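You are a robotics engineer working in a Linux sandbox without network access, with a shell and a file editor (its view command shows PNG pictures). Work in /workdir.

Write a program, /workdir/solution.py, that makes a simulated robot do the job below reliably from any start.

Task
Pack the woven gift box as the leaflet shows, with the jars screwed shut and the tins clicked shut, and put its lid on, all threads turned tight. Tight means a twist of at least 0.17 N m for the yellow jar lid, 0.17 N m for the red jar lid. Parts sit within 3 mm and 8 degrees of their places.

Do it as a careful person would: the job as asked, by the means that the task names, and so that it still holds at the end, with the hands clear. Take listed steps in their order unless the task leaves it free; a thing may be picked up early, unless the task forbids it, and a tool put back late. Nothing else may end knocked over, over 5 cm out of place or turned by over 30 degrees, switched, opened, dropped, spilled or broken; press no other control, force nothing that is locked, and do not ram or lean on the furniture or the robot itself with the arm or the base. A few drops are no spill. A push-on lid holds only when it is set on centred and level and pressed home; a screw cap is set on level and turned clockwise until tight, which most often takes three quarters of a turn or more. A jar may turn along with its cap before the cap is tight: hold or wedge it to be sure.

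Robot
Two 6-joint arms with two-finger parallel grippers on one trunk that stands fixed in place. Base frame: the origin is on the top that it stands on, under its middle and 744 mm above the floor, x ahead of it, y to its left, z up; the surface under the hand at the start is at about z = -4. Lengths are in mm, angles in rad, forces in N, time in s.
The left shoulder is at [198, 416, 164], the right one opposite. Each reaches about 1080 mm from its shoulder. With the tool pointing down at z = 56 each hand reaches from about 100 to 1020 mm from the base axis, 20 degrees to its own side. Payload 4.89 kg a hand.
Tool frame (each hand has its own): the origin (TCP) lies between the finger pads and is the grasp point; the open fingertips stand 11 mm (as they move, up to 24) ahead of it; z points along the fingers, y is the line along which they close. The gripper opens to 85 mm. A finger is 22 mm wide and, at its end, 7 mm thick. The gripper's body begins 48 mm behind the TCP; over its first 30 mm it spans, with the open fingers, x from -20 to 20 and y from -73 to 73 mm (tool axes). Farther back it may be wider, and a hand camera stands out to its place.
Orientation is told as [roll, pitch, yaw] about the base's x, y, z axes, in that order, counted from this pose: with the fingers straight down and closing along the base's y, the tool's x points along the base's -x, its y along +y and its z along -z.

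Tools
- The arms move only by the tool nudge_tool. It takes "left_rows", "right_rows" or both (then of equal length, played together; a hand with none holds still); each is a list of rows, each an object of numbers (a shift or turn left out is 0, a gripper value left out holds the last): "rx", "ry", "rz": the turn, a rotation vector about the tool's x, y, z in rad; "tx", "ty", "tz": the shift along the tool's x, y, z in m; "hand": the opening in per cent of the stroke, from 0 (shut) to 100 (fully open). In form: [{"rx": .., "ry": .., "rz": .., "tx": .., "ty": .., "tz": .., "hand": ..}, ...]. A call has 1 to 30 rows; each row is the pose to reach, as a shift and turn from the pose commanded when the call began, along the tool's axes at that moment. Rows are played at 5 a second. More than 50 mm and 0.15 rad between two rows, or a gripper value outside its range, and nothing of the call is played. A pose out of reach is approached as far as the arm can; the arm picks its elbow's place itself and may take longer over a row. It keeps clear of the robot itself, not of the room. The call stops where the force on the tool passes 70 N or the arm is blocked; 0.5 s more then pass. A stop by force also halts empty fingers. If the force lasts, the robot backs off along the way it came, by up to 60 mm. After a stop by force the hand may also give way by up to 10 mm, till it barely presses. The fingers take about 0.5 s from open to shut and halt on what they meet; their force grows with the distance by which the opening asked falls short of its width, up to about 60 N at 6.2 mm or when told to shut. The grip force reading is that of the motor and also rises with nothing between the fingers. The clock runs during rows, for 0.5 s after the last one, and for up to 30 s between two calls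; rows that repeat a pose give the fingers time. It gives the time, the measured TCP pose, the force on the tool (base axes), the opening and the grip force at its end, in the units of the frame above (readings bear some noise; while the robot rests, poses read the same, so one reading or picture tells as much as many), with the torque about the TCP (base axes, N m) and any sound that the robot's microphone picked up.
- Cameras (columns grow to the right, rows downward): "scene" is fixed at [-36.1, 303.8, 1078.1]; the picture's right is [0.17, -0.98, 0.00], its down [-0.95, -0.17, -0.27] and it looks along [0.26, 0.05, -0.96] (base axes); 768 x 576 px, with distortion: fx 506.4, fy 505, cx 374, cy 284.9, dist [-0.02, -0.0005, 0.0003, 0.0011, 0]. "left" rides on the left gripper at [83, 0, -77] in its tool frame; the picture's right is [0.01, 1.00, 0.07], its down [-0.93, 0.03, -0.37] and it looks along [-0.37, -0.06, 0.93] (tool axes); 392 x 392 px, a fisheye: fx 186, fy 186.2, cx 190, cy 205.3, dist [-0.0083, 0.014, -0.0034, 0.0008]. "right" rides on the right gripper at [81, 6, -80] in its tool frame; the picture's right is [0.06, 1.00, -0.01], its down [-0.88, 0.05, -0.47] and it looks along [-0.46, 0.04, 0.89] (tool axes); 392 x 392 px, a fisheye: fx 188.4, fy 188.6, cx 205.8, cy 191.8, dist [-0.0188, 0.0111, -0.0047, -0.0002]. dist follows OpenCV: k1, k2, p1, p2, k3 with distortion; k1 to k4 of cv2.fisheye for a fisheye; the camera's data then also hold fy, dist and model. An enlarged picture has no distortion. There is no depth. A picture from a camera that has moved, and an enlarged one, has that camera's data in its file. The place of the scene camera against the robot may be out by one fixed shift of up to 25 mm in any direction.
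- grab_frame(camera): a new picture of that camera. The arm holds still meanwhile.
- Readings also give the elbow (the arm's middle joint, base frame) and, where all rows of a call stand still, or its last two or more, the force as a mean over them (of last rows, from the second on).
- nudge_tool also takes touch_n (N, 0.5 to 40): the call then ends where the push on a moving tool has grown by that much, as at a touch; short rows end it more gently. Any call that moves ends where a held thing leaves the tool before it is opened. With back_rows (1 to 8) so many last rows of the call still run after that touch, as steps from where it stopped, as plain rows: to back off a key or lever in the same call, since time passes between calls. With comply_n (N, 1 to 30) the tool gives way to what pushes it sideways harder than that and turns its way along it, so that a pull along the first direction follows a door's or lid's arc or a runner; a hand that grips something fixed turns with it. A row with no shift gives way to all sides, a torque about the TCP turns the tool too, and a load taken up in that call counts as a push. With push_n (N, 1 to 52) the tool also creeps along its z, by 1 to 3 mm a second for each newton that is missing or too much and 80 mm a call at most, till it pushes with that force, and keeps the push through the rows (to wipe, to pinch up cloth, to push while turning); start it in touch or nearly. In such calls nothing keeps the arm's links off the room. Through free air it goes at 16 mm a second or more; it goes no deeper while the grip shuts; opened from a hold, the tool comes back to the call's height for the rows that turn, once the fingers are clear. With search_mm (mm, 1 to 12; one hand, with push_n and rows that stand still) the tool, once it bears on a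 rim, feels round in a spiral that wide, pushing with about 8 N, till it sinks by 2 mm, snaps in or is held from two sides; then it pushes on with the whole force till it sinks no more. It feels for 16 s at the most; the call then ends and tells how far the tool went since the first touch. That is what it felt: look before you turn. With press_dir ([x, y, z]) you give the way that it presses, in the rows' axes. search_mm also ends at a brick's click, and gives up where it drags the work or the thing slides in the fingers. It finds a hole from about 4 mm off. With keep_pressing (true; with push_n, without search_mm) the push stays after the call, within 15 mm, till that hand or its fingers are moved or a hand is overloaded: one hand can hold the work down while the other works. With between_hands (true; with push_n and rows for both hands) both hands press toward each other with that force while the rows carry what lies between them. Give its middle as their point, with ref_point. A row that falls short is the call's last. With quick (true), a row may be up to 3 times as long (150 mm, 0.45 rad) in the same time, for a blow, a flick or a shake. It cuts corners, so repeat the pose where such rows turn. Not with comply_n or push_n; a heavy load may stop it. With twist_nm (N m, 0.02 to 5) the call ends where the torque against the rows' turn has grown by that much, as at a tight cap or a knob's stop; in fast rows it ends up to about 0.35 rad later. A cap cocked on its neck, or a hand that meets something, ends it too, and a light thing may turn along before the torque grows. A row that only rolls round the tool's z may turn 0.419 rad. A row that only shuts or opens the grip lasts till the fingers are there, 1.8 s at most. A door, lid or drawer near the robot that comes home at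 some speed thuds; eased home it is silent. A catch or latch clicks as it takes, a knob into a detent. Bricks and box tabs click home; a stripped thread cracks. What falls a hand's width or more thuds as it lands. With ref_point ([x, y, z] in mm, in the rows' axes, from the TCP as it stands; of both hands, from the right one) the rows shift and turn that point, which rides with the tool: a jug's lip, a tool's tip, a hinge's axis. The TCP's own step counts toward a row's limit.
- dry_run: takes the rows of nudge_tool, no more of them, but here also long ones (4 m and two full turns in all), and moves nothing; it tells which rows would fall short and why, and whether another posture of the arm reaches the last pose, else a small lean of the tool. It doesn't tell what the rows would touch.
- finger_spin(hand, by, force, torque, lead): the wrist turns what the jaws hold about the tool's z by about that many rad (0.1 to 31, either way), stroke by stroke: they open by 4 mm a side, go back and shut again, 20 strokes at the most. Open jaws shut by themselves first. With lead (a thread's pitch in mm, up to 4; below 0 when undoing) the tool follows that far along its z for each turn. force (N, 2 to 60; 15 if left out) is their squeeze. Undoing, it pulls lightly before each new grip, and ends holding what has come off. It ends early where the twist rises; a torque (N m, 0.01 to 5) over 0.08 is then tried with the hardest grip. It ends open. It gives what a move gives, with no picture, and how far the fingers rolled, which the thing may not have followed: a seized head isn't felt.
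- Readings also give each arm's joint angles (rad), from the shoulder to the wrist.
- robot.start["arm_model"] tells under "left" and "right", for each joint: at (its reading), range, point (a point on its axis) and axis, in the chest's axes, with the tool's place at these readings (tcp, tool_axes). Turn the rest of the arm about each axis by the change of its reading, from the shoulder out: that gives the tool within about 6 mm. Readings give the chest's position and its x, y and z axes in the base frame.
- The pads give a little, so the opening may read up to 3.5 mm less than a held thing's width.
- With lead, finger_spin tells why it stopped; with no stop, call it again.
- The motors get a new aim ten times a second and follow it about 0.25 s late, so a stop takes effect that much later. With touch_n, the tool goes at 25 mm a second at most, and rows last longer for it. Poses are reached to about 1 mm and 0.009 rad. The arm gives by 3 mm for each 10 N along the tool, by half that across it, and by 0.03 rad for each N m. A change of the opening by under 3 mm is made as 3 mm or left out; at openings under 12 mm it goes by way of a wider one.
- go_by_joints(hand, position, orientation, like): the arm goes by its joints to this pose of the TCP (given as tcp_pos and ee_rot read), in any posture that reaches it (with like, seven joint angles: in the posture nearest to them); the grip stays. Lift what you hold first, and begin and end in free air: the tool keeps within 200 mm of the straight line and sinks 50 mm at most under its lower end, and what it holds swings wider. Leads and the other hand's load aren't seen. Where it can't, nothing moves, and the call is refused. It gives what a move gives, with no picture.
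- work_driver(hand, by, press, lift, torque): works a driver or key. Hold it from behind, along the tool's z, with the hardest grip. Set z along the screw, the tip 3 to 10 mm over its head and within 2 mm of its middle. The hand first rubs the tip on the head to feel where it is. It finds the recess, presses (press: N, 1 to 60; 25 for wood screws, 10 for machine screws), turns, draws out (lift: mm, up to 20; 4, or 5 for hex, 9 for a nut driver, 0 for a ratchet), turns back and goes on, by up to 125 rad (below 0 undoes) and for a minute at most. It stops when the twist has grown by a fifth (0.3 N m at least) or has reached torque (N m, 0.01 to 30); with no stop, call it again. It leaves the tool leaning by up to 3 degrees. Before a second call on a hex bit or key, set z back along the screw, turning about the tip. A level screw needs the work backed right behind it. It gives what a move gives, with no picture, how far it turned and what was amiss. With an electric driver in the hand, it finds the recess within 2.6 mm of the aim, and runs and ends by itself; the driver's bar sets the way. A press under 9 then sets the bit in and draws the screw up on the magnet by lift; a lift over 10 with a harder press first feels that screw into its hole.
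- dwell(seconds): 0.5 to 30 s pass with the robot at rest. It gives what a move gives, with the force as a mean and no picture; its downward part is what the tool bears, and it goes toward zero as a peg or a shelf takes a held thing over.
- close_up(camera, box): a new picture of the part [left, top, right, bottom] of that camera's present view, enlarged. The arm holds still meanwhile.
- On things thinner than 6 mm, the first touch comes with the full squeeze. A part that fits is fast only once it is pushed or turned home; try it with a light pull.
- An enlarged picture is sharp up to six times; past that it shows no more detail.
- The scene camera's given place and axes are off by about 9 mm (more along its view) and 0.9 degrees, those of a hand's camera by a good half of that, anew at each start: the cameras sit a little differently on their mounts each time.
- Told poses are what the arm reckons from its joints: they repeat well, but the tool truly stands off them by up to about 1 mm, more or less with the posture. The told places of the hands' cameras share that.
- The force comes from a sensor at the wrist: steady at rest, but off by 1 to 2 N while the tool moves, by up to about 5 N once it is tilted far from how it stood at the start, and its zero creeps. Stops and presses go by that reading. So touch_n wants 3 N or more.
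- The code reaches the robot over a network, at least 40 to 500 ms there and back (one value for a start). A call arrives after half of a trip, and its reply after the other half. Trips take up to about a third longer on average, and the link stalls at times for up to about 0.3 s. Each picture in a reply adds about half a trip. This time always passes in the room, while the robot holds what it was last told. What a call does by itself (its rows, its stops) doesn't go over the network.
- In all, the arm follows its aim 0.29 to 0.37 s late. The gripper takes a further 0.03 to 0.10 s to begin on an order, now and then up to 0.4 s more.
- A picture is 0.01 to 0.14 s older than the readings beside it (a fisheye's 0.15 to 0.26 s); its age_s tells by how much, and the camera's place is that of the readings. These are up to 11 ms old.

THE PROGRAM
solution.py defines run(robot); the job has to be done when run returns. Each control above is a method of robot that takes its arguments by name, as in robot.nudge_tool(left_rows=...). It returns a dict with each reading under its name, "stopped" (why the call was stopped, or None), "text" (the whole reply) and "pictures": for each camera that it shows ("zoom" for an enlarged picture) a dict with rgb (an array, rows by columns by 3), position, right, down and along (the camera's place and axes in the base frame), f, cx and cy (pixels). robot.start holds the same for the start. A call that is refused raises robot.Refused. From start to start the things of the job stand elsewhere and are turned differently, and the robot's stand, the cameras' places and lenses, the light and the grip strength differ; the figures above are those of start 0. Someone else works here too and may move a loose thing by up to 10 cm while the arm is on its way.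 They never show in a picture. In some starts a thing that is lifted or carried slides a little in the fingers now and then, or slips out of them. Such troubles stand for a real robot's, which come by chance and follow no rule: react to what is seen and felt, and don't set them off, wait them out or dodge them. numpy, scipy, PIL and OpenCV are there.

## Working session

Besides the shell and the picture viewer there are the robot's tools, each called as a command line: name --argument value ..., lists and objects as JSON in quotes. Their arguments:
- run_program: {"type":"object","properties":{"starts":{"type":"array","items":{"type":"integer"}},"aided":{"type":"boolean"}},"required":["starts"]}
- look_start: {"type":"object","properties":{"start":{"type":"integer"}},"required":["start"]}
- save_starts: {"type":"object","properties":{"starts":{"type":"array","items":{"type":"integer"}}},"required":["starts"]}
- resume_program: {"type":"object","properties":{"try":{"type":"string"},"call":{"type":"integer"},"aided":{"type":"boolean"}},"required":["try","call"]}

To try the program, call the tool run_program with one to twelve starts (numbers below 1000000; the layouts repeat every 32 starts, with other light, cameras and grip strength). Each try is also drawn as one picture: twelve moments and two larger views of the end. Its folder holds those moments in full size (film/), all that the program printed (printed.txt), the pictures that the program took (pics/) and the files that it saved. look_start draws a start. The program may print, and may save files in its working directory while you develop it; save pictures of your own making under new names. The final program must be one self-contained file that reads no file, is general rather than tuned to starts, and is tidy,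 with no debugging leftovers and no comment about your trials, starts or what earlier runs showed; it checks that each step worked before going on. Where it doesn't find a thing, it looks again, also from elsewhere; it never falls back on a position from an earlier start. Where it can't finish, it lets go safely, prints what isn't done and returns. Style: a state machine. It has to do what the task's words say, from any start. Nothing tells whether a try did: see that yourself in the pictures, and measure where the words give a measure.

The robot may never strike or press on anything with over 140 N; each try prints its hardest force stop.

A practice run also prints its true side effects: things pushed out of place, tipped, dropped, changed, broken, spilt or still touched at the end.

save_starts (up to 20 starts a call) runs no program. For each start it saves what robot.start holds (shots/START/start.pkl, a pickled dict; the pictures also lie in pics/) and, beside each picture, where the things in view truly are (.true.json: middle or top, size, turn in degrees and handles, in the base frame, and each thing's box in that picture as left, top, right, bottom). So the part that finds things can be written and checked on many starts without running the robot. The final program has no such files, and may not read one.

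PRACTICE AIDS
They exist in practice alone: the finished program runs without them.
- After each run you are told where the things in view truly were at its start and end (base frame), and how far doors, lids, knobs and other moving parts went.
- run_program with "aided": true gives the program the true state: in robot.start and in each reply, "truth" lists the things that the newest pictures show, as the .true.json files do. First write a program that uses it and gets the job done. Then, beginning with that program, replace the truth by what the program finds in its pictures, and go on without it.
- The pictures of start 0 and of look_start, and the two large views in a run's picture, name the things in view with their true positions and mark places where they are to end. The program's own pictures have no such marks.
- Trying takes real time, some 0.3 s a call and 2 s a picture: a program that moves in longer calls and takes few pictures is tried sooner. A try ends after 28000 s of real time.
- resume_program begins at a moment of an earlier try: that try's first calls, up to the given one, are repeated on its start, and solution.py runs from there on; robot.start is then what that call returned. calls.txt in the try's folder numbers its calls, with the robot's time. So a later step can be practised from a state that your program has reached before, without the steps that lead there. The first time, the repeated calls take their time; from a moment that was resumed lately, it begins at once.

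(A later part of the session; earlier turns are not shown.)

```bash
cd /workdir; ls runs | tail -20; for s in 371 353 358; do echo == $s; cat runs/052_start$s/log.txt | head -80; done
```

```text
048_start358
048_start362
048_start365
048_start367
048_start369
048_start370
048_start371
048_start372
048_start379
048_start381
049_start369
049_start371
050_start369
051_start369
052_start353
052_start358
052_start362
052_start370
052_start371
052_start372
== 371
SURVEY None left # 2 t 0
   find woven lid [(0.7, 0), (0.52, 0)] [ 433.3 -257.7   -4.2] err [ 1.3  0.3 -0.7] 
   find box [(0.79, 0), (0.17, 0)] [212.6 -36.7  -3.1] err [ 0.6  1.3 -0.4] 
   find leaflet [(0.5, 0), (0.15, 0), (0.09, 0)] [568.9 -54.2  -4.4] 
CALIBRATE None left # 41 t 95.7
   find yellow jar [(0.54, 0), (0.14, 0), (0.1, 0)] [460.0 220.4  -3.1] err [ 0.0  0.4 -0.1] 
   find red jar [(0.52, 0)] [346.4 222.8  -4.7] err [ 0.4  0.8 -1.7] 
   find green tin [(0.23, 0)] [303.8 448.9  -1.8] err [0.8 0.9 1.2] 
   find blue tin [(0.35, 0)] [360.4 133.4  -4.1] err [ 0.4  0.4 -1.0] 
   find yellow lid [(0.52, 0), (0.17, 0), (0.14, 0)] [353.8 359.7  -2.6] err [-0.2  0.7  0.9] 
   find red lid [(0.67, 0)] [242.6 336.5  -2.6] err [-0.4  0.5  0.9] 
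   find green lid [(0.66, 0)] [462.7 324.6  -2.3] err [-0.3  0.6  1.2] 
   find blue lid [(0.63, 0)] [529.5 358.0  -2.1] err [-0.5  1.0  1.4] 
   find purple carton [(0.71, 0)] [470.4 -24.9  -4.0] err [ 1.4  1.1 -0.5] 
   find white carton [(0.64, 0), (0.27, 0), (0.2, 0)] [ 149.7 -178.1   -2.4] err [1.7 0.9 1.1] 
   find divider holder [(0.51, 0)] [377.8 -39.0  -3.7] 
   => scale 1.000 table -1.7 sup 0.21 0.12 (1.004, [-3.0, 47.0]) err [0.0 0.4 1.3] 
READ_LEAFLET None left # 69 t 136.0
   => [('yellow jar', [-1, -1]), ('red jar', [1, -1]), ('green tin', [-1, 1]), ('blue tin', [1, 1]), ('purple carton', [0, -1]), ('white carton', [0, 1])]
SEARCH long divider left # 72 t 152.3
   find long divider [(0.81, 0), (0.8, 0), (0.36, 0)] [406.6 -22.6   0.5] err [-0.4  1.4 -1.5] 
   find first short divider [(0.69, 0), (0.69, 0), (0.6, 0)] [346.8 -56.0   3.0] err [-0.2  1.0  1.0] 
   find second short divider [(0.6, 0), (0.59, 0), (0.4, 0)] [376.5 -39.3   3.6] err [-0.5  0.7  1.6] 
GRASP long divider left # 79 t 163.8 yaw -1.1 lean 0.0 [16, 18] False
   m0 long divider [406.9 -23.1   0.5] d [ 0.3 -0.5  0.0] sup 0.93 0.94 err [-0.1  0.9 -1.5]  
  MOVED purple tea carton [469.0, -26.0, 34.0] [496.0, 55.0, 34.0] 0
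   m1 long divider [407.0 -23.4   1.4] d [ 0.0 -0.3  0.9] sup 0.92 0.90 err [-0.0  0.6 -0.6]  
   grip w 2.9/3.0 F 36 
CARRY long divider left # 87 t 188.5
   grip w 2.9/3.0 F 36 
   m2 box [212.2 -38.0  -1.3] d [ 0.1 -0.4  0.4] sup 0.97 0.95 err [0.2 0.0 1.7]  
   grip w 2.9/3.0 F 36 
SLOT_IN long divider left # 94 t 203.3
    # 96 touch_n=3 row 21 (left hand): touch  [213.8 -25.0  90.1] yaw -1.67 lean [ -3 -55] F [-1  0 -1] T 0.02 w 2.9
    # 101 touch_n=6 row 17 (left hand): touch  [213.8 -23.7  51.0] yaw -1.67 lean [-1  9] F [-1  1  1] T 0.03 w 2.9
   height 1.8
   felt dz -3.3 SLID
    # 102 push_n=12   [213.9 -23.8  50.9] yaw -1.67 lean [0 6] F [-1  0 11] T 0.01 w 2.9
CHECK long divider left # 105 t 228.5
   m3 box [212.4 -37.0  -1.3] d [0.3 1.0 0.1] sup 0.99 0.99 err [0.4 0.0 1.8]  
   m4 long divider [212.1 -38.9   3.4] d [-0.5 -2.3 -1.1] sup 0.91 0.90 err [ 0.1 -1.9  1.4]  
   => [('long divider', [1.96, 0.65, 0.0], True)]
GRASP first short divider left # 111 t 233.9 yaw -1.1 lean 0.0 [16, 18] False
   m5 first short divider [347.1 -56.3   2.8] d [ 0.3 -0.3 -0.2] sup 0.89 0.89 err [0.1 0.7 0.8]  
   m6 first short divider [347.1 -56.7   3.4] d [ 0.0 -0.3  0.6] sup 0.98 0.95 err [0.1 0.3 1.4]  
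   grip w 2.9/3.0 F 36 
CARRY first short divider left # 119 t 247.7
   grip w 2.9/3.0 F 36 
   m7 box [212.7 -37.9  -1.3] d [ 0.3 -0.9 -0.1] sup 0.83 0.66 err [ 0.7 -0.9  1.7]  
   grip w 2.9/3.0 F 35 
SLOT_IN first short divider left # 125 t 258.9
    # 127 touch_n=3 row 18 (left hand): touch  [240.1 -12.0  96.0] yaw -0.10 lean [ 79 -11] F [0 0 1] T 0.01 w 2.9
    # 132 touch_n=6 row 17 (left hand): touch  [239.0 -11.9  52.9] yaw -0.10 lean [1 0] F [0 0 2] T 0.02 w 2.9
   height 0.4
   felt dz 0.2 
    # 133 push_n=12   [239.2 -11.9  52.8] yaw -0.10 lean [2 1] F [-1  0 12] T 0.03 w 2.9
CHECK first short divider left # 136 t 284.1
   m8 box [212.4 -37.0  -1.3] d [-0.3  0.9  0.1] sup 0.99 0.99 err [0.4 1.0 1.7]  
   m9 first short divider [215.1  -9.2   3.2] d [ 0.3 -0.9 -0.1] sup 0.99 0.98 err [0.1 0.8 1.3]  
   => [('first short divider', [0.59, 0.51, 0.0], True)]
GRASP second short divider left # 142 t 289.3 yaw -1.1 lean 0.0 [16, 18] False
   m10 second short divider [376.8 -39.6   2.8] d [ 0.3 -0.3 -0.9] sup 0.89 0.89 err [-0.2  0.4  0.8]  
   m11 second short divider [376.8 -39.9   3.5] d [ 0.0 -0.3  0.7] sup 0.97 0.94 err [-0.2  0.1  1.5]  
   grip w 2.9/3.0 F 36 
   DROPPED [('l', [212, -38, 23], 0), ('s', [215, -10, 23], 0), ('s', [406, -24, 17], 90)]
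CARRY: induced
GRASP second short divider left # 157 t 315.1 yaw -1.1 lean 0.0 [16, 18] False
   m12 second short divider [391.2 -38.6   2.8] d [ 6.6 -3.2 -0.7] sup 0.49 0.51 err [-14.8 -14.6   6.8] TILT 90 
   m13 second short divider [388.6 -32.4 -23.8] d [ -2.6   6.2 -26.6] sup 0.50 0.51 err [-17.4  -8.4 -19.8] TILT 90 
    # 164 touch_n=6 row 4 (left hand): touch  [399.3 -54.3  42.8] yaw -1.11 lean [0 2] F [-1  0  1] T 0.03 w 20.9
GRASP: the fingers met something at the second short divider
CHOOSE: the second short divider cannot be taken where it seems to be
SEARCH second short divider left # 166 t 329.7
   find second short divider [(0.74, 1), (0.74, 1), (0.41, 0)] [424.9 -13.9  19.4] err [0.0 0.8 2.4] TILT 90
CALIBRATE second short divider right # 172 t 337.4
   => scale 1.000 table -1.7 sup 0.17 0.19 (1.004, [-3.0, 47.0]) err [0.4 1.0 1.7] 
GRASP second short divider right # 200 t 377.1 yaw 2.0 lean 1.6 [3.0, 18.0] False
   m14 second short divider [406.7 -22.5  17.9] d [-18.2  -8.6  -1.5] sup 0.84 0.74 err [0.7 1.5 2.4] TILT 90 tips 1
GRASP: the second short divider is the other way up
GRASP second short divider left # 205 t 387.3 yaw -1.1 lean 1.6 [3.0, 18.0] False
== 353
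SURVEY None left # 2 t 0
   find woven lid [(0.92, 0), (0.32, 0), (0.14, 0)] [ 378.9 -220.2   -3.5] err [-0.1 -0.2  0.2] 
   find box [(0.85, 0), (0.2, 0), (0.17, 0)] [288.4  91.5  -2.3] err [ 0.4 -0.5  1.1] 
   find leaflet [(0.75, 0), (0.16, 0), (0.13, 0)] [551.4 -35.1  -2.8] 
CALIBRATE None right # 41 t 108.2
   find yellow jar [(0.62, 0)] [413.0 316.5  -3.6] err [-0.0 -1.5  0.4] 
   find red jar [(0.6, 0), (0.15, 0), (0.1, 0)] [320.6 434.6  -4.7] err [-0.4 -0.4 -0.6] 
   find green tin [(0.32, 0)] [233.7 414.5  -4.0] err [-0.3 -0.5  0.0] 
   find blue tin [(0.39, 0)] [372.9 -55.2  -4.7] err [-0.1 -0.2 -0.7] 
   find yellow lid [(0.46, 0), (0.21, 0), (0.19, 0)] [160.4 165.7  -7.5] err [ 0.4 -0.3 -3.4] 
   find red lid [(0.59, 0), (0.09, 0)] [465.7 375.2  -2.9] err [-0.3 -0.8  1.2] 
   find green lid [(0.72, 0)] [411.8 244.7  -2.3] err [-0.2 -0.3  1.8] 
   find blue lid [(0.65, 0)] [444.0 448.2  -2.9] err [ 0.0 -0.8  1.2] 
   find purple carton [(0.75, 0)] [123.4 -10.9  -3.9] err [ 0.4 -0.9  0.5] 
   find white carton [(0.66, 0), (0.15, 0), (0.1, 0)] [211.5 244.4  -4.3] err [ 0.5 -0.6  0.1] 
   find divider holder [(0.59, 0), (0.11, 0)] [447.5  81.0  -2.7] 
   => scale 0.945 table -3.0 sup 0.21 0.11 (0.946, [-4.0, 43.0]) err [ 0.7 -0.7  0.6] 
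READ_LEAFLET None right # 69 t 156.2
   => [('yellow jar', [-1, -1]), ('red jar', [1, -1]), ('green tin', [-1, 1]), ('blue tin', [1, 1]), ('purple carton', [0, 1]), ('white carton', [0, -1])]
SEARCH long divider right # 73 t 179.3
   find long divider [(0.67, 0), (0.66, 0), (0.33, 0)] [482.0  79.5   2.1] err [1.0 1.5 1.0] 
   find first short divider [(0.92, 0), (0.9, 0), (0.85, 0)] [449.9  80.8   2.2] err [ 0.9 -0.2  1.1] 
   find second short divider [(0.85, 0), (0.84, 0), (0.39, 0)] [418.0  83.9   1.8] err [ 1.0 -0.1  0.7] 
GRASP long divider right # 79 t 189.5 yaw -1.7 lean 0.0 [16, 18] False
   m0 long divider [481.8  76.5   1.5] d [-0.2 -3.0 -0.6] sup 0.84 0.84 err [ 0.8 -1.5  0.4]  
   m1 long divider [482.0  79.0   1.7] d [0.2 2.4 0.2] sup 0.91 0.84 err [1.0 1.0 0.6]  
   grip w 2.8/2.8 F 53 
CARRY long divider right # 87 t 211.7
   grip w 2.8/2.8 F 53 
   m2 box [288.7  91.3  -3.1] d [ 0.0  0.0 -0.1] sup 0.99 0.98 err [ 0.7 -0.7  0.5]  
   grip w 2.8/2.8 F 53 
SLOT_IN long divider right # 93 t 224.1
    # 95 touch_n=3 row 18 (right hand): touch  [289.0  89.4  87.7] yaw -1.58 lean [ -2 -55] F [0 0 1] T 0.03 w 2.8
    # 100 touch_n=6 row 16 (right hand): touch  [288.4  91.4  50.0] yaw -1.58 lean [5 2] F [0 0 1] T 0.02 w 2.8
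   height 1.5
   felt dz 0.1 
    # 101 push_n=12   [288.8  91.7  49.9] yaw -1.58 lean [ 2 10] F [ 0  0 11] T 0.02 w 2.8
CHECK long divider right # 104 t 251.6
   m3 box [289.2  90.8  -3.0] d [ 0.5 -0.4  0.1] sup 0.99 0.99 err [ 0.2 -0.2  0.6]  
   m4 long divider [289.3  89.0   1.6] d [-0.2 -3.3 -0.7] sup 0.95 0.94 err [ 0.3 -2.0  0.5]  
   => [('long divider', [1.83, 0.9, 0.0], True)]
GRASP first short divider right # 110 t 258.0 yaw -1.7 lean 0.0 [16, 18] False
   m5 first short divider [450.0  80.6   1.5] d [ 0.1 -0.2 -0.7] sup 0.98 0.98 err [ 0.0 -0.4  0.4]  
   m6 first short divider [450.0  80.6   1.9] d [ 0.0 -0.0  0.4] sup 0.99 0.98 err [ 0.0 -0.4  0.8]  
   grip w 2.8/2.8 F 53 
CARRY first short divider right # 118 t 274.3
   grip w 2.8/2.8 F 53 
   m7 box [289.0  91.3  -2.9] d [-0.1  0.4  0.1] sup 0.99 0.99 err [0.0 0.3 0.7]  
   grip w 2.8/2.8 F 53 
SLOT_IN first short divider right # 124 t 287.8
    # 126 touch_n=3 row 18 (right hand): touch  [313.4 118.3  89.4] yaw -0.01 lean [81  1] F [0 0 2] T 0.03 w 2.8
    # 131 touch_n=6 row 16 (right hand): touch  [312.8 118.4  49.2] yaw -0.01 lean [-2  2] F [0 0 1] T 0.04 w 2.8
   height 0.9
   felt dz 0.2 
    # 132 push_n=12   [312.8 118.4  49.1] yaw -0.01 lean [-3  5] F [ 0  0 12] T 0.05 w 2.8
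CHECK first short divider right # 135 t 315.2
   m8 box [288.5  91.4  -3.0] d [-0.5  0.1 -0.1] sup 0.99 0.99 err [ 0.5 -0.6  0.6]  
   m9 first short divider [288.8 118.3   1.3] d [ 0.6 -0.4 -0.4] sup 0.99 0.98 err [0.8 0.3 0.1]  
   => [('first short divider', [0.09, 0.49, 0.0], True)]
GRASP second short divider right # 141 t 321.5 yaw 1.5 lean 0.0 [16, 18] False
   m10 second short divider [417.3  84.2   1.5] d [-0.7  0.3 -0.3] sup 0.98 0.98 err [-0.7  0.2  0.4]  
   m11 second short divider [417.4  84.1   1.4] d [ 0.1 -0.1 -0.1] sup 0.90 0.81 err [-0.6  0.1  0.2]  
   grip w 2.8/2.8 F 53 
   DROPPED [('l', [288, 92, 21], 0), ('s', [382, 88, -3], 90), ('s', [288, 118, 21], 0)]
CARRY: induced
GRASP second short divider right # 157 t 354.8 yaw 1.5 lean 0.0 [16, 18] False
   m12 second short divider [402.8  95.3   1.4] d [-6.2 10.4  0.0] sup 0.36 0.38 err [20.8  7.3 24.2] TILT 90 
GRASP: the second short divider is not where it was last seen
SEARCH second short divider right # 160 t 359.2
   find second short divider [(0.6, 1)] [362.1  91.0  -1.9] err [-0.2  0.3  1.1] TILT 90
CHOOSE: the second short divider cannot be taken where it seems to be
SEARCH second short divider right # 166 t 368.5
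   find second short divider [(0.35, 1)] [362.1  90.9  -1.1] err [-0.3  0.1  1.9] TILT 90
CHOOSE: the second short divider cannot be taken where it seems to be
SEARCH second short divider right # 172 t 380.1
   find divider holder [(0.6, 0), (0.11, 0)] [450.1  81.0  -3.0] 
   find second short divider [(0.32, 0), (0.31, 0)] [351.3  52.9  -3.6] err [-30.7 -35.1  19.2] TILT 90
CHOOSE: the second short divider cannot be taken where it seems to be
SEARCH second short divider right # 216 t 499.6
   find divider holder [(0.46, 0), (0.12, 0)] [442.6  81.3  -5.8] 
== 358
SURVEY None left # 2 t 0
   find woven lid [(0.87, 0), (0.5, 0), (0.17, 0)] [ 268.6 -239.8   -0.7] err [-0.4  0.2 -0.1] 
   find box [(0.87, 0), (0.21, 0), (0.15, 0)] [339.6  31.2  -0.4] err [-0.4  0.2 -0.3] 
   find leaflet [(0.74, 0), (0.23, 0), (0.16, 0)] [560.6 -47.6  -0.1] 
CALIBRATE None right # 41 t 99.3
   find yellow jar [(0.66, 0), (0.11, 0)] [194.3 -39.9  -2.0] err [ 0.3  0.1 -1.5] 
   find red jar [(0.63, 0)] [501.5 215.2  -3.1] err [ 0.5  0.2 -2.6] 
   find green tin [(0.35, 0)] [177.2  38.7  -1.2] err [ 0.2 -0.3 -0.6] 
   find blue tin [(0.37, 0)] [342.4 167.8  -1.4] err [-0.6  0.8 -0.9] 
   find yellow lid [(0.68, 0), (0.18, 0), (0.17, 0)] [463.7 170.7  -2.2] err [-0.3 -0.3 -1.6] 
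   find red lid [(0.71, 0)] [425.6 358.9  -0.5] err [ 0.6 -0.1  0.2] 
   find green lid [(0.81, 0)] [167.7 162.3  -0.4] err [-0.3  0.3  0.2] 
   find blue lid [(0.8, 0)] [354.8 277.5  -1.1] err [-0.2  0.5 -0.5] 
   find purple carton [(0.92, 0)] [223.7 298.5  -0.8] err [-0.3 -0.5  0.2] 
   find white carton [(0.67, 0), (0.24, 0), (0.21, 0)] [ 525.0 -267.9   -1.2] err [-0.0  0.1 -0.1] 
   find divider holder [(0.47, 0)] [478.9  41.7  -2.1] 
   => scale 1.015 table -0.0 sup 0.25 0.19 (1.015, [-1.0, 50.0]) err [-0.2  0.4  0.3] 
READ_LEAFLET None right # 69 t 141.4
   => [('yellow jar', [-1, -1]), ('red jar', [1, -1]), ('green tin', [-1, 1]), ('blue tin', [1, 1]), ('purple carton', [0, -1]), ('white carton', [0, 1])]
SEARCH long divider right # 73 t 164.8
   find long divider [(0.72, 0), (0.56, 0), (0.42, 0)] [514.1  41.3   5.5] err [0.1 2.3 0.8] 
   find first short divider [(0.92, 0), (0.89, 0), (0.82, 0)] [479.7  41.8   5.5] err [ 0.7 -0.2  0.8] 
   find second short divider [(0.82, 0), (0.79, 0)] [445.3  44.1   5.5] err [0.3 0.1 0.8] 
GRASP long divider right # 79 t 173.3 yaw -1.6 lean 0.0 [16, 18] False
   m0 long divider [513.9  38.2   4.5] d [-0.1 -3.1 -1.1] sup 0.89 0.89 err [-0.1 -0.8 -0.2]  
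   m1 long divider [513.9  38.8   3.2] d [-0.0  0.6 -1.3] sup 0.87 0.84 err [-0.1 -0.2 -1.5]  
   grip w 2.7/3.0 F 34 
CARRY long divider right # 87 t 195.9
   grip w 2.7/3.0 F 34 
   m2 box [340.1  31.2   0.3] d [ 0.4 -0.2  0.3] sup 0.98 0.97 err [0.1 0.2 0.7]  
   grip w 2.7/3.0 F 34 
SLOT_IN long divider right # 93 t 207.0
    # 95 touch_n=3 row 20 (right hand): touch  [340.5  29.3  94.9] yaw -1.54 lean [  3 -53] F [0 0 1] T 0.0 w 2.7
    # 100 touch_n=6 row 15 (right hand): touch  [340.1  31.8  59.8] yaw -1.54 lean [-5  3] F [ 0 -1  2] T 0.01 w 2.7
   height 7.3
   felt dz -2.4 
    # 101 push_n=12   [340.0  31.9  59.7] yaw -1.54 lean [1 4] F [-1  1 12] T 0.02 w 2.7
    # 103 push_n=15   [340.2  32.2  59.6] yaw -1.54 lean [4 7] F [-1  0 14] T -0.01 w 2.7
    # 104 push_n=30   [340.1  32.2  59.5] yaw -1.54 lean [8 7] F [ 0  1 30] T 0.01 w 2.7
SLOT_IN: the long divider stopped 7 mm short of its place
CARRY long divider right # 106 t 237.3
   grip w 2.7/3.0 F 34 SLID [ 0.0  0.0 -2.4]
   m3 box [340.3  32.7   0.3] d [ 0.1  1.6 -0.0] sup 0.98 0.96 err [ 0.3 -0.3  0.6]  
   grip w 2.7/3.0 F 34 SLID [ 0.0  0.0 -2.4]
SLOT_IN long divider right # 112 t 246.8
    # 114 touch_n=3 row 14 (right hand): touch  [340.3  29.2 100.1] yaw -1.54 lean [  3 -55] F [-1 -1  2] T 0.03 w 2.7
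    # 119 touch_n=6 row 17 (right hand): touch  [340.2  35.0  59.7] yaw -1.54 lean [-2  4] F [0 0 2] T 0.02 w 2.7
   height 2.0
   felt dz 2.8 
    # 120 push_n=12   [340.1  34.9  59.6] yaw -1.54 lean [0 6] F [-1  1 11] T 0.02 w 2.7
CHECK long divider right # 123 t 271.6
   m4 box [340.4  35.4   0.3] d [0.2 2.6 0.0] sup 0.99 0.97 err [0.4 0.4 0.6]  
   m5 long divider [340.4  33.3   5.4] d [ 0.2 -4.6 -1.0] sup 0.93 0.92 err [ 0.4 -1.7  0.7]  
   => [('long divider', [2.05, 1.06, 0.0], True)]
GRASP first short divider right # 129 t 277.1 yaw -1.6 lean 0.0 [16, 18] False
   m6 first short divider [479.4  41.9   4.5] d [-0.3  0.0 -1.0] sup 0.89 0.89 err [ 0.4 -0.1 -0.2]  
   m7 first short divider [479.5  41.6   5.3] d [ 0.1 -0.2  0.8] sup 0.95 0.90 err [ 0.5 -0.4  0.6]  
   grip w 2.7/3.0 F 34 
   DROPPED [('l', [340, 35, 26], 0), ('s', [445, 44, 26], 0), ('s', [493, 24, 20], 90)]
CARRY: induced
GRASP first short divider right # 144 t 302.5 yaw -1.6 lean 0.0 [16, 18] False
   m8 first short divider [479.9  32.1   5.3] d [-6.5 -8.9  0.0] sup 0.26 0.29 err [-13.1   8.1   6.6] TILT 90 
GRASP: the first short divider is not where it was last seen
SEARCH first short divider right # 147 t 306.6
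   find first short divider [(0.83, 1), (0.77, 0), (0.74, 0)] [514.0  26.6  21.1] err [-0.1 -0.2  1.1] TILT 90
   find second short divider [(0.77, 0), (0.74, 0)] [445.5  43.9   5.6] err [ 0.5 -0.1  0.9] 
CALIBRATE first short divider left # 153 t 314.7
   => scale 1.015 table -0.0 sup 0.12 0.12 (1.015, [-1.0, 50.0]) err [0.4 0.4 0.6] 
GRASP first short divider left # 181 t 359.6 yaw 1.7 lean 1.6 [3.0, 18.0] False
   m9 first short divider [492.5  24.2  19.5] d [-21.5  -2.3  -1.5] sup 0.94 0.93 err [-0.5  0.2  1.1] TILT 90 tips 1
   grip w 42.9/42.6 F 18 
HAND_OVER first short divider left # 190 t 378.0
    # 194  row 20 (left hand): the held thing left the tool thud, thud [ 376.8 -113.5  360.8] yaw -2.19 lean [-534  379] F [ 2  0 -1] T 0.08 w 27.0
   grip w 39.5/42.6 F 0 
HAND_OVER: the fingers do not hold the first short divider
CHOOSE: the first short divider cannot be taken where it seems to be
SEARCH first short divider left # 197 t 398.8
   find first short divider [(0.68, 0), (0.67, 0)] [444.4  43.9   5.3] err [-0.6 -0.1  0.7] 
   find second short divider []
GRASP first short divider left # 204 t 412.8 yaw 1.5 lean 0.0 [16, 18] False
```

```bash
cd /workdir; cat dev/exp/e15.py; diff -r dev/src_051 dev/src | head -400
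```

```text
def show(p,tag):
    p.bench.cameras[p.arm].frame()
    print('  ',tag,[(t['name'][0],[round(x) for x in t['centre']],t['tilt']) for t in LAST['truth'] if 'divider' in t['name']])
def main(robot):
    p=Packer(robot); _c=Packer.choose; start=int(os.getcwd().split('start')[-1]); rng=np.random.default_rng(start)
    todo=[('long divider','first short divider','second short divider')[start%3]]
    def choose(self):
        self.steps=[t for t in self.steps if t.shape in DIVIDERS]; return _c(self)
    Packer.choose=choose
    _k=Packer.carry
    def carry(self):
        if self.thing.name not in todo: return _k(self)
        todo.remove(self.thing.name); arm=self.arm; y=arm.aim.rot[:,1]; out=y@(self.thing.pose.pos-self.bench.holder.pose.pos)
        side=np.sign(out) if abs(out)>15 else rng.choice([-1,1])
        self.rig.move(arm,arm.aim.shifted(28*UP),step=15)
        self.rig.move(arm,Pose(arm.aim.pos+side*rng.uniform(9,16)*y,turn(-0.12*side*np.cross(y,UP))@arm.aim.rot))
        arm.load=NO_LOAD; self.rig.grip(arm,30); self.rig.move(arm,arm.aim.shifted(50*UP),rest=3); show(self,'DROPPED'); raise Slipped('induced')
    Packer.carry=carry
    global MOST_SETBACKS; MOST_SETBACKS=7
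    p.run()
diff -r dev/src_051/50_things.py dev/src/50_things.py
101a102,106
> def plate(half):
>     """A divider that lies flat, its top toward x."""
>     return Shape((21, half), 3, np.pi, (21, half, 3), rectangle(21, half, 3, count=24))
> 
> 
106a112,113
> NOTCHES = np.array([(x if end else -x, end * CELL[0] / 2, 1.5)      # of either divider, as it lies flat
>                     for x in range(5, 18) for end in (-1, 0, 1)])
120a128,129
>     LONG_DIVIDER: (plate(83), 21),
>     SHORT_DIVIDER: (plate(54.5), 21),
171c180,181
<             return Pose.tipped(self.scale * np.array([-LYING[self.shape][1], 0, self.shape.half[0]]), 0, 1)
---
>             foot = self.scale * np.array([-LYING[self.shape][1], 0, self.shape.half[1]])
>             return Pose.tipped(foot, 0, 1) @ Pose.upright([0, 0, 0], np.pi / 2 * (self.shape in DIVIDERS))
181c191,196
<                        tint=self.tint if self.shape in CAPS else Mixed((self.tint, colour, LABEL)))
---
>                        tint=Mixed((self.tint, colour, LABEL)) if self.shape in TALL_SHAPES else self.tint)
> 
>     @property
>     def flat(self):
>         """Whether it is a divider that has fallen over."""
>         return self.shape in DIVIDERS and self.pose.tips == 1
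diff -r dev/src_051/60_finder.py dev/src/60_finder.py
79a80,86
> def notches_agree(pictures, lying):
>     """Whether a flat divider shows less wood where its notches should be than across from there."""
>     here, across = (lying.tint.match(colours(pictures, lying.points(NOTCHES * [side, 1, 1]))
>                                      .compressed().reshape(-1, 3)).mean() for side in (1, -1))
>     return bool(here < across)
> 
> 
diff -r dev/src_051/70_bench.py dev/src/70_bench.py
112c112
<         ignore, step, feet = [thing], 4.0, [self.table]
---
>         ignore, step, stances = [thing], 4.0, [(0, 0.0)] + [(1, 0.0)] * (fallen and thing.shape in LYING)
114c114,115
<             ignore, step, feet = [thing, self.holder], 1.0, [self.table, self.table + SLOT_FLOOR]
---
>             ignore, step = [thing, self.holder], 1.0
>             stances += [(0, SLOT_FLOOR), (1, HOLDER.height * thing.scale)]
120d120
<         stances = (0, 1) if fallen and thing.shape in LYING else (0,)
122c122
<         for tips, foot in itertools.product(stances, feet):
---
>         for tips, rise in stances:
124c124
<                                          area, step, foot, unsure):
---
>                                          area, step, self.table + rise, unsure):
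169c169
<             self.find(pictures, [thing], centre, 190)
---
>             self.find(pictures, [thing], centre, 190, True)
175c175
<                 and other.shape in LYING and not other.near_place
---
>                 and other.shape in TALL_SHAPES + CAPS and not other.near_place
236a237,238
>         if thing.flat:
>             return thing.stand_in(1).pose.pos[2]
261c263
<         if thing.shape not in (BOX, *DIVIDERS) and not thing.near_place and seen.pose.pos[2] < self.table + 3:
---
>         if seen.shape not in (BOX, *DIVIDERS) and not thing.near_place and seen.pose.pos[2] < self.table + 3:
263c265,266
<         if tips == 1 and thing.shape in TALL_SHAPES and not top_is_ahead(pictures, seen):
---
>         right_way_round = notches_agree if thing.flat else top_is_ahead
>         if tips == 1 and thing.shape not in CAPS and not right_way_round(pictures, seen):
diff -r dev/src_051/80_grasps.py dev/src/80_grasps.py
5a6
> MEETING = np.array([320.0, 0.0, CRUISE])          # where the two hands can face each other
18a20,24
>     @property
>     def holds(self):
>         """Whether the fingers now press on something of this width."""
>         return max(self.width - 4, 1.0) < self.arm.opening < self.width + 1.8 and self.arm.squeeze > 1
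> 
23c29
<     def before(self, pose):
---
>     def before(self, pose, distance=25):
25c31
<         return self.tool(pose).ahead(-self.depth - 25)
---
>         return self.tool(pose).ahead(-self.depth - distance)
102a109,116
> def by_the_edges(arm, thing):
>     """Grasps across one end of a divider that lies flat; they leave the other end free."""
>     stance, (half, thickness) = thing.stance(1), np.multiply(thing.shape.half, (1, 2)) * thing.scale
>     for yaw, end, inset in itertools.product((np.pi / 2, -np.pi / 2), (1, -1), (15, 8)):
>         tool = Pose.down([0, end * (half - inset), 0], yaw).ahead(-tip_ahead(thing.shape.height * thing.scale))
>         yield 3 / inset, Grasp(arm, stance.inverse() @ tool, thing.shape.height * thing.scale, thickness, stance=stance)
> 
> 
148c162,163
<     relay = RELAY_COST + min(packing_cost(next(by_the_top(arm, thing))[1]) for arm in arms)
---
>     usual = {arm: packing_cost(next(by_the_top(arm, thing))[1]) for arm in arms}
>     relay = RELAY_COST + min(usual.values())
154a170,172
>     for arm in arms if thing.flat else []:
>         cost, grasp = easiest_grasp(bench, thing, by_the_edges(arm, thing))
>         options.append((cost + min(usual[bench.rig.other(arm)], 3 * RELAY_COST), grasp, False))
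162a181,194
> 
> 
> def plan_meeting(rig, giving, thing):
>     """How the other hand takes a divider that is held by its edges, and the pose to offer it in."""
>     def strain(pose):
>         return sum(rig.strain(grasp.arm, [grasp.tool(pose), grasp.before(pose, 80)]).sum()
>                    for grasp in (giving, taking))
> 
>     taking = max((grasp._replace(gap=24) for _, grasp in by_the_top(rig.other(giving.arm), thing)),
>                  key=lambda grasp: abs(grasp.local.pos[0] - giving.local.pos[0]) + grasp.depth)
>     tilt = turn([taking.arm.mirror * np.pi / 4, 0, 0])
>     face_up = min((Pose(MEETING, tilt @ turn(yaw * UP)) for yaw in thing.shape.turns()),
>                   key=lambda pose: giving.tool(pose).rot[2, 2])
>     return taking, min((face_up.turned(yaw) for yaw in np.linspace(-0.75, 0.75, 11)), key=strain)
diff -r dev/src_051/85_hold.py dev/src/85_hold.py
5a6
> EDGE_SQUEEZE = 3.0            # on a divider that is held edge to edge
12c13
<     def __init__(self, bench, grasp, thing):
---
>     def __init__(self, bench, grasp, thing, origin=None):
15c16
<         self.origin = thing.pose
---
>         self.origin = origin or thing.pose
27,32d27
<     @property
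<     def firm(self):
<         """Whether the fingers press on something as wide as the thing."""
<         width = self.grasp.width
<         return max(width - 4, 1.0) < self.arm.opening < width + 1.8 and self.arm.squeeze > 1
< 
57c52
<         if not self.firm:
---
>         if not self.grasp.holds:
148a144,147
>         self.thing.pose, self.bench.held = self.pose.at_rest(), None
>         self.draw_off()
> 
>     def draw_off(self):
150,151c149
<         self.thing.pose = self.pose.at_rest()
<         self.bench.held, self.arm.load = None, NO_LOAD
---
>         self.arm.load = NO_LOAD
182c180
<         rig.grip(arm, max(grasp.width - thing.shape.squeeze, 0))
---
>         rig.grip(arm, max(grasp.width - (EDGE_SQUEEZE if thing.flat else thing.shape.squeeze), 0))
183a182,198
> 
> 
> def take_over(bench, giver):
>     """Holds a divider out between the arms, and closes the other hand on its faces."""
>     rig, thing = bench.rig, giver.thing
>     grasp, offer = plan_meeting(rig, giver.grasp, thing)
>     bench.go(giver.arm, giver.tool_for(offer))
>     bench.go(grasp.arm, grasp.before(offer, 80), opening=grasp.opening)
>     giver.check_grip()
>     if giver.pose.apart(offer) < 6 and not rig.feel(grasp.arm, grasp.tool(giver.pose), 6, 4):
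>         rig.grip(grasp.arm, 0)
>         if grasp.holds:
>             thing.pose = giver.pose
>             return Hold(bench, grasp, thing, giver.origin)
>     rig.grip(grasp.arm, grasp.opening)
>     rig.back_out(grasp.arm, grasp.before(offer, 80), 15)
>     raise Setback(f"the {grasp.arm.side} hand did not get hold of the {thing.name}")
diff -r dev/src_051/90_packer.py dev/src/90_packer.py
31a32
>     HAND_OVER = auto()
94a96,97
>         if self.hold and self.aside:
>             return State.PUT_ASIDE
96c99
<             return State.PUT_ASIDE if self.aside else State.CARRY
---
>             return State.HAND_OVER if self.hold.grasp.stance.tips else State.CARRY
111,112c114,117
<         self.arm = self.grasp_plan.arm
<         return State.GRASP if self.aside or self.arm in bench.calibrated else State.CALIBRATE
---
>         needed = self.rig.arms if self.thing.flat else [] if self.aside else [self.grasp_plan.arm]
>         unready = [arm for arm in needed if arm not in bench.calibrated]
>         self.arm = (unready + [self.grasp_plan.arm])[0]
>         return State.CALIBRATE if unready else State.GRASP
135c140
<             bench.take_stock([thing for thing in bench.things.values() if thing.shape in LYING])
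---
>             bench.take_stock([thing for thing in bench.things.values() if thing.shape in TALL_SHAPES + CAPS])
170a176,184
>     def hand_over(self):
>         """Passes a divider that was picked up flat to the other hand, which can hold it upright."""
>         giver = self.hold
>         giver.raise_to(self.clearance())
>         self.hold = take_over(self.bench, giver)
>         self.arm = self.hold.arm
>         giver.draw_off()
>         return State.CARRY
> 
251c265
<         back = hold.askew or thing.shape in DIVIDERS
---
>         back = hold.askew or (thing.shape in DIVIDERS and hold.origin.tips == hold.grasp.stance.tips)
282c296
<         if hold and (isinstance(setback, Slipped) or not hold.firm):
---
>         if hold and (isinstance(setback, Slipped) or not hold.grasp.holds):
```

```bash
cd /workdir; sed -n 22,100p runs/052_start372/log.txt; for s in 371 353 358 362 370 372; do echo == $s; tail -n 3 runs/052_start$s/log.txt; tail -n 2 runs/052_start$s/printed.txt; done
```

```text
   find first short divider [(0.93, 0), (0.91, 0), (0.89, 0)] [416.8 -66.4  -3.9] err [0.8 0.6 1.2] 
   find second short divider [(0.91, 0), (0.86, 0)] [386.9 -53.9  -3.8] err [0.9 0.1 1.3] 
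GRASP long divider right # 79 t 154.2 yaw 1.2 lean 0.0 [16, 18] False
   m0 long divider [446.6 -77.9  -5.0] d [-0.0  1.6  0.0] sup 0.84 0.84 err [0.6 1.1 0.0]  
   m1 long divider [446.1 -79.0  -5.2] d [-0.5 -1.1 -0.2] sup 0.74 0.65 err [ 0.1 -0.0 -0.2]  
   grip w 2.9/2.9 F 75 
   DROPPED [('l', [476, -92, -8], 90), ('s', [386, -54, 15], 0), ('s', [415, -67, 15], 0)]
CARRY: induced
GRASP long divider right # 94 t 185.9 yaw 1.2 lean 0.0 [16, 18] False
   m2 long divider [462.3 -75.2  -5.2] d [8.8 7.2 0.0] sup 0.36 0.38 err [-13.7  16.8  22.8] TILT 90 
GRASP: the long divider is not where it was last seen
SEARCH long divider right # 97 t 189.6
   find long divider [(0.33, 0), (0.33, 0), (0.33, 0)] [405.6 -90.8  -4.8] err [-70.4   1.2  23.2] TILT 90
   find first short divider [(0.86, 0), (0.84, 0), (0.44, 1)] [386.1 -53.6  -4.6] err [0.1 0.4 0.4] 
   find second short divider [(0.44, 1), (0.44, 1), (0.4, 1)] [468.3 -58.8  -7.5] err [ 71.9   0.6 -22.5] 
GRASP long divider right # 103 t 196.6 yaw 1.2 lean 0.0 [16, 18] False
   m3 long divider [405.8 -90.8  -4.8] d [0.2 0.0 0.0] sup 0.62 0.63 err [-70.2   1.2  23.2] TILT 90 
   m4 long divider [405.6 -91.2  -3.8] d [-0.2 -0.4  1.0] sup 0.60 0.59 err [-70.4   0.8  24.2] TILT 90 
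   grip w 2.9/2.9 F 75 
CARRY long divider right # 111 t 215.9
   grip w 2.9/2.9 F 75 
   m5 box [246.5  39.5  -8.6] d [-0.1  0.3  0.2] sup 0.99 0.98 err [0.5 0.5 1.3]  
   grip w 2.9/2.9 F 75 
SLOT_IN long divider right # 117 t 225.8
    # 119 touch_n=3 row 18 (right hand): touch  [246.4  41.3  82.8] yaw 1.89 lean [-15  53] F [0 0 2] T 0.01 w 2.9
    # 124 touch_n=6 row 16 (right hand): touch  [246.4  39.4  44.1] yaw 1.89 lean [-1 -1] F [0 0 1] T 0.0 w 2.9
   height 1.0
   felt dz -0.1 
    # 125 push_n=12   [246.5  39.5  44.0] yaw 1.89 lean [ 0 -5] F [ 0  0 12] T 0.03 w 2.9
CHECK long divider right # 128 t 249.4
   m6 box [246.4  40.0  -8.6] d [-0.1  0.5 -0.1] sup 0.99 0.99 err [0.4 1.0 1.2]  
   m7 long divider [246.6  38.2  -3.7] d [ 0.4 -1.2  0.1] sup 0.74 0.70 err [-229.4  130.2   24.3] TILT 90 
   => [('long divider', [1.8, 1.06, 0.0], True)]
GRASP first short divider right # 134 t 254.0 yaw 1.2 lean 0.0 [16, 18] False
   m8 first short divider [386.0 -53.5  -4.6] d [-0.2  0.1  0.0] sup 0.98 0.98 err [-0.0  0.5  0.4]  
   m9 first short divider [386.1 -53.3  -3.8] d [0.1 0.2 0.9] sup 0.89 0.79 err [0.1 0.7 1.3]  
   grip w 2.9/2.9 F 75 
CARRY first short divider right # 142 t 267.1
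   grip w 2.9/2.9 F 75 
   m10 box [246.9  39.9  -8.6] d [ 0.6 -0.1  0.0] sup 0.99 0.99 err [0.9 0.9 1.3]  
   grip w 2.9/2.9 F 75 
SLOT_IN first short divider right # 148 t 277.0
    # 150 touch_n=3 row 16 (right hand): touch  [261.8  73.5  86.8] yaw 0.32 lean [74 19] F [0 0 1] T 0.01 w 2.9
    # 155 touch_n=6 row 10 (right hand): touch  [261.0  73.4  63.6] yaw 0.31 lean [-4  6] F [0 0 2] T -0.01 w 2.9
   height 18.4
   felt dz 2.1 
SLOT_IN: the first short divider stopped 18 mm short of its place
CARRY first short divider right # 156 t 293.3
   grip w 2.9/2.9 F 75 SLID [0.0 0.0 2.1]
   m11 box [245.9  40.3  -8.4] d [-1.1  0.4  0.2] sup 0.99 0.99 err [0.9 0.3 1.5]  
   grip w 2.9/2.9 F 75 SLID [0.0 0.0 2.1]
SLOT_IN first short divider right # 161 t 300.5
    # 163 touch_n=3 row 18 (right hand): touch  [261.4  73.8  86.5] yaw 0.32 lean [74 20] F [0 0 2] T -0.01 w 2.9
    # 168 touch_n=6 row 10 (right hand): touch  [258.7  73.5  63.6] yaw 0.32 lean [-1 -1] F [0 0 2] T 0.02 w 2.9
   height 18.7
   felt dz 1.6 
SLOT_IN: the first short divider stopped 19 mm short of its place
CARRY first short divider right # 169 t 317.4
   grip w 2.9/2.9 F 75 SLID [0.0 0.0 1.6]
   m12 box [244.2  39.9  -8.5] d [-1.7 -0.3 -0.1] sup 0.99 0.99 err [1.2 0.9 1.4]  
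   grip w 2.9/2.9 F 75 SLID [0.0 0.0 1.6]
SLOT_IN first short divider right # 175 t 325.7
    # 177 touch_n=3 row 17 (right hand): touch  [261.3  74.0  86.8] yaw 0.32 lean [79 26] F [0 0 1] T 0.02 w 2.9
    # 182 touch_n=6 row 9 (right hand): touch  [254.3  72.5  63.8] yaw 0.32 lean [0 5] F [0 0 2] T 0.02 w 2.9
   height 18.5
   felt dz 2.0 
SLOT_IN: the first short divider stopped 18 mm short of its place
PUT_ASIDE first short divider right # 183 t 342.6
GRASP first short divider right # 188 t 355.1 yaw 1.2 lean 0.0 [16, 18] False
   m13 first short divider [386.4 -53.7  -5.8] d [-0.2 -0.4  0.0] sup 0.89 0.89 err [ 0.4  0.3 -0.8]  
   m14 first short divider [386.7 -53.2  -4.2] d [0.2 0.5 1.6] sup 0.91 0.83 err [0.7 0.8 0.9]  
   grip w 2.9/2.9 F 75 
CARRY first short divider right # 196 t 366.9
   grip w 2.9/2.9 F 75 
   m15 box [240.9  39.8  -8.6] d [-3.2 -0.2 -0.1] sup 0.99 0.99 err [0.9 0.8 1.3]  
   grip w 2.9/2.9 F 75 
SLOT_IN first short divider right # 202 t 376.9
    # 204 touch_n=3 row 16 (right hand): touch  [255.6  73.3  86.7] yaw 0.33 lean [77 26] F [0 0 1] T 0.0 w 2.9
    # 209 touch_n=6 row 10 (right hand): touch  [255.4  73.7  63.6] yaw 0.33 lean [-3  0] F [ 0 -1  2] T 0.0 w 2.9
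== 371
FINISH second short divider right # 229 t 438.9
Not done: second short divider.
real 411 cpu 38 clock 446.4
== 353
FINISH second short divider right # 358 t 895.0
Not done: second short divider.
real 714 cpu 56 clock 902.2
== 358
FINISH second short divider left # 521 t 1186.7
Not done: second short divider.
real 997 cpu 81 clock 1195.1
== 362
FINISH second short divider right # 353 t 793.1
Not done: second short divider.
real 671 cpu 61 clock 802.5
== 370
FINISH second short divider right # 431 t 998.6
Not done: second short divider.
real 826 cpu 73 clock 1007.1
== 372
PUT_ASIDE first short divider right # 277 t 515.5
Not done: first short divider, second short divider.
real 550 cpu 41 clock 534.5
```

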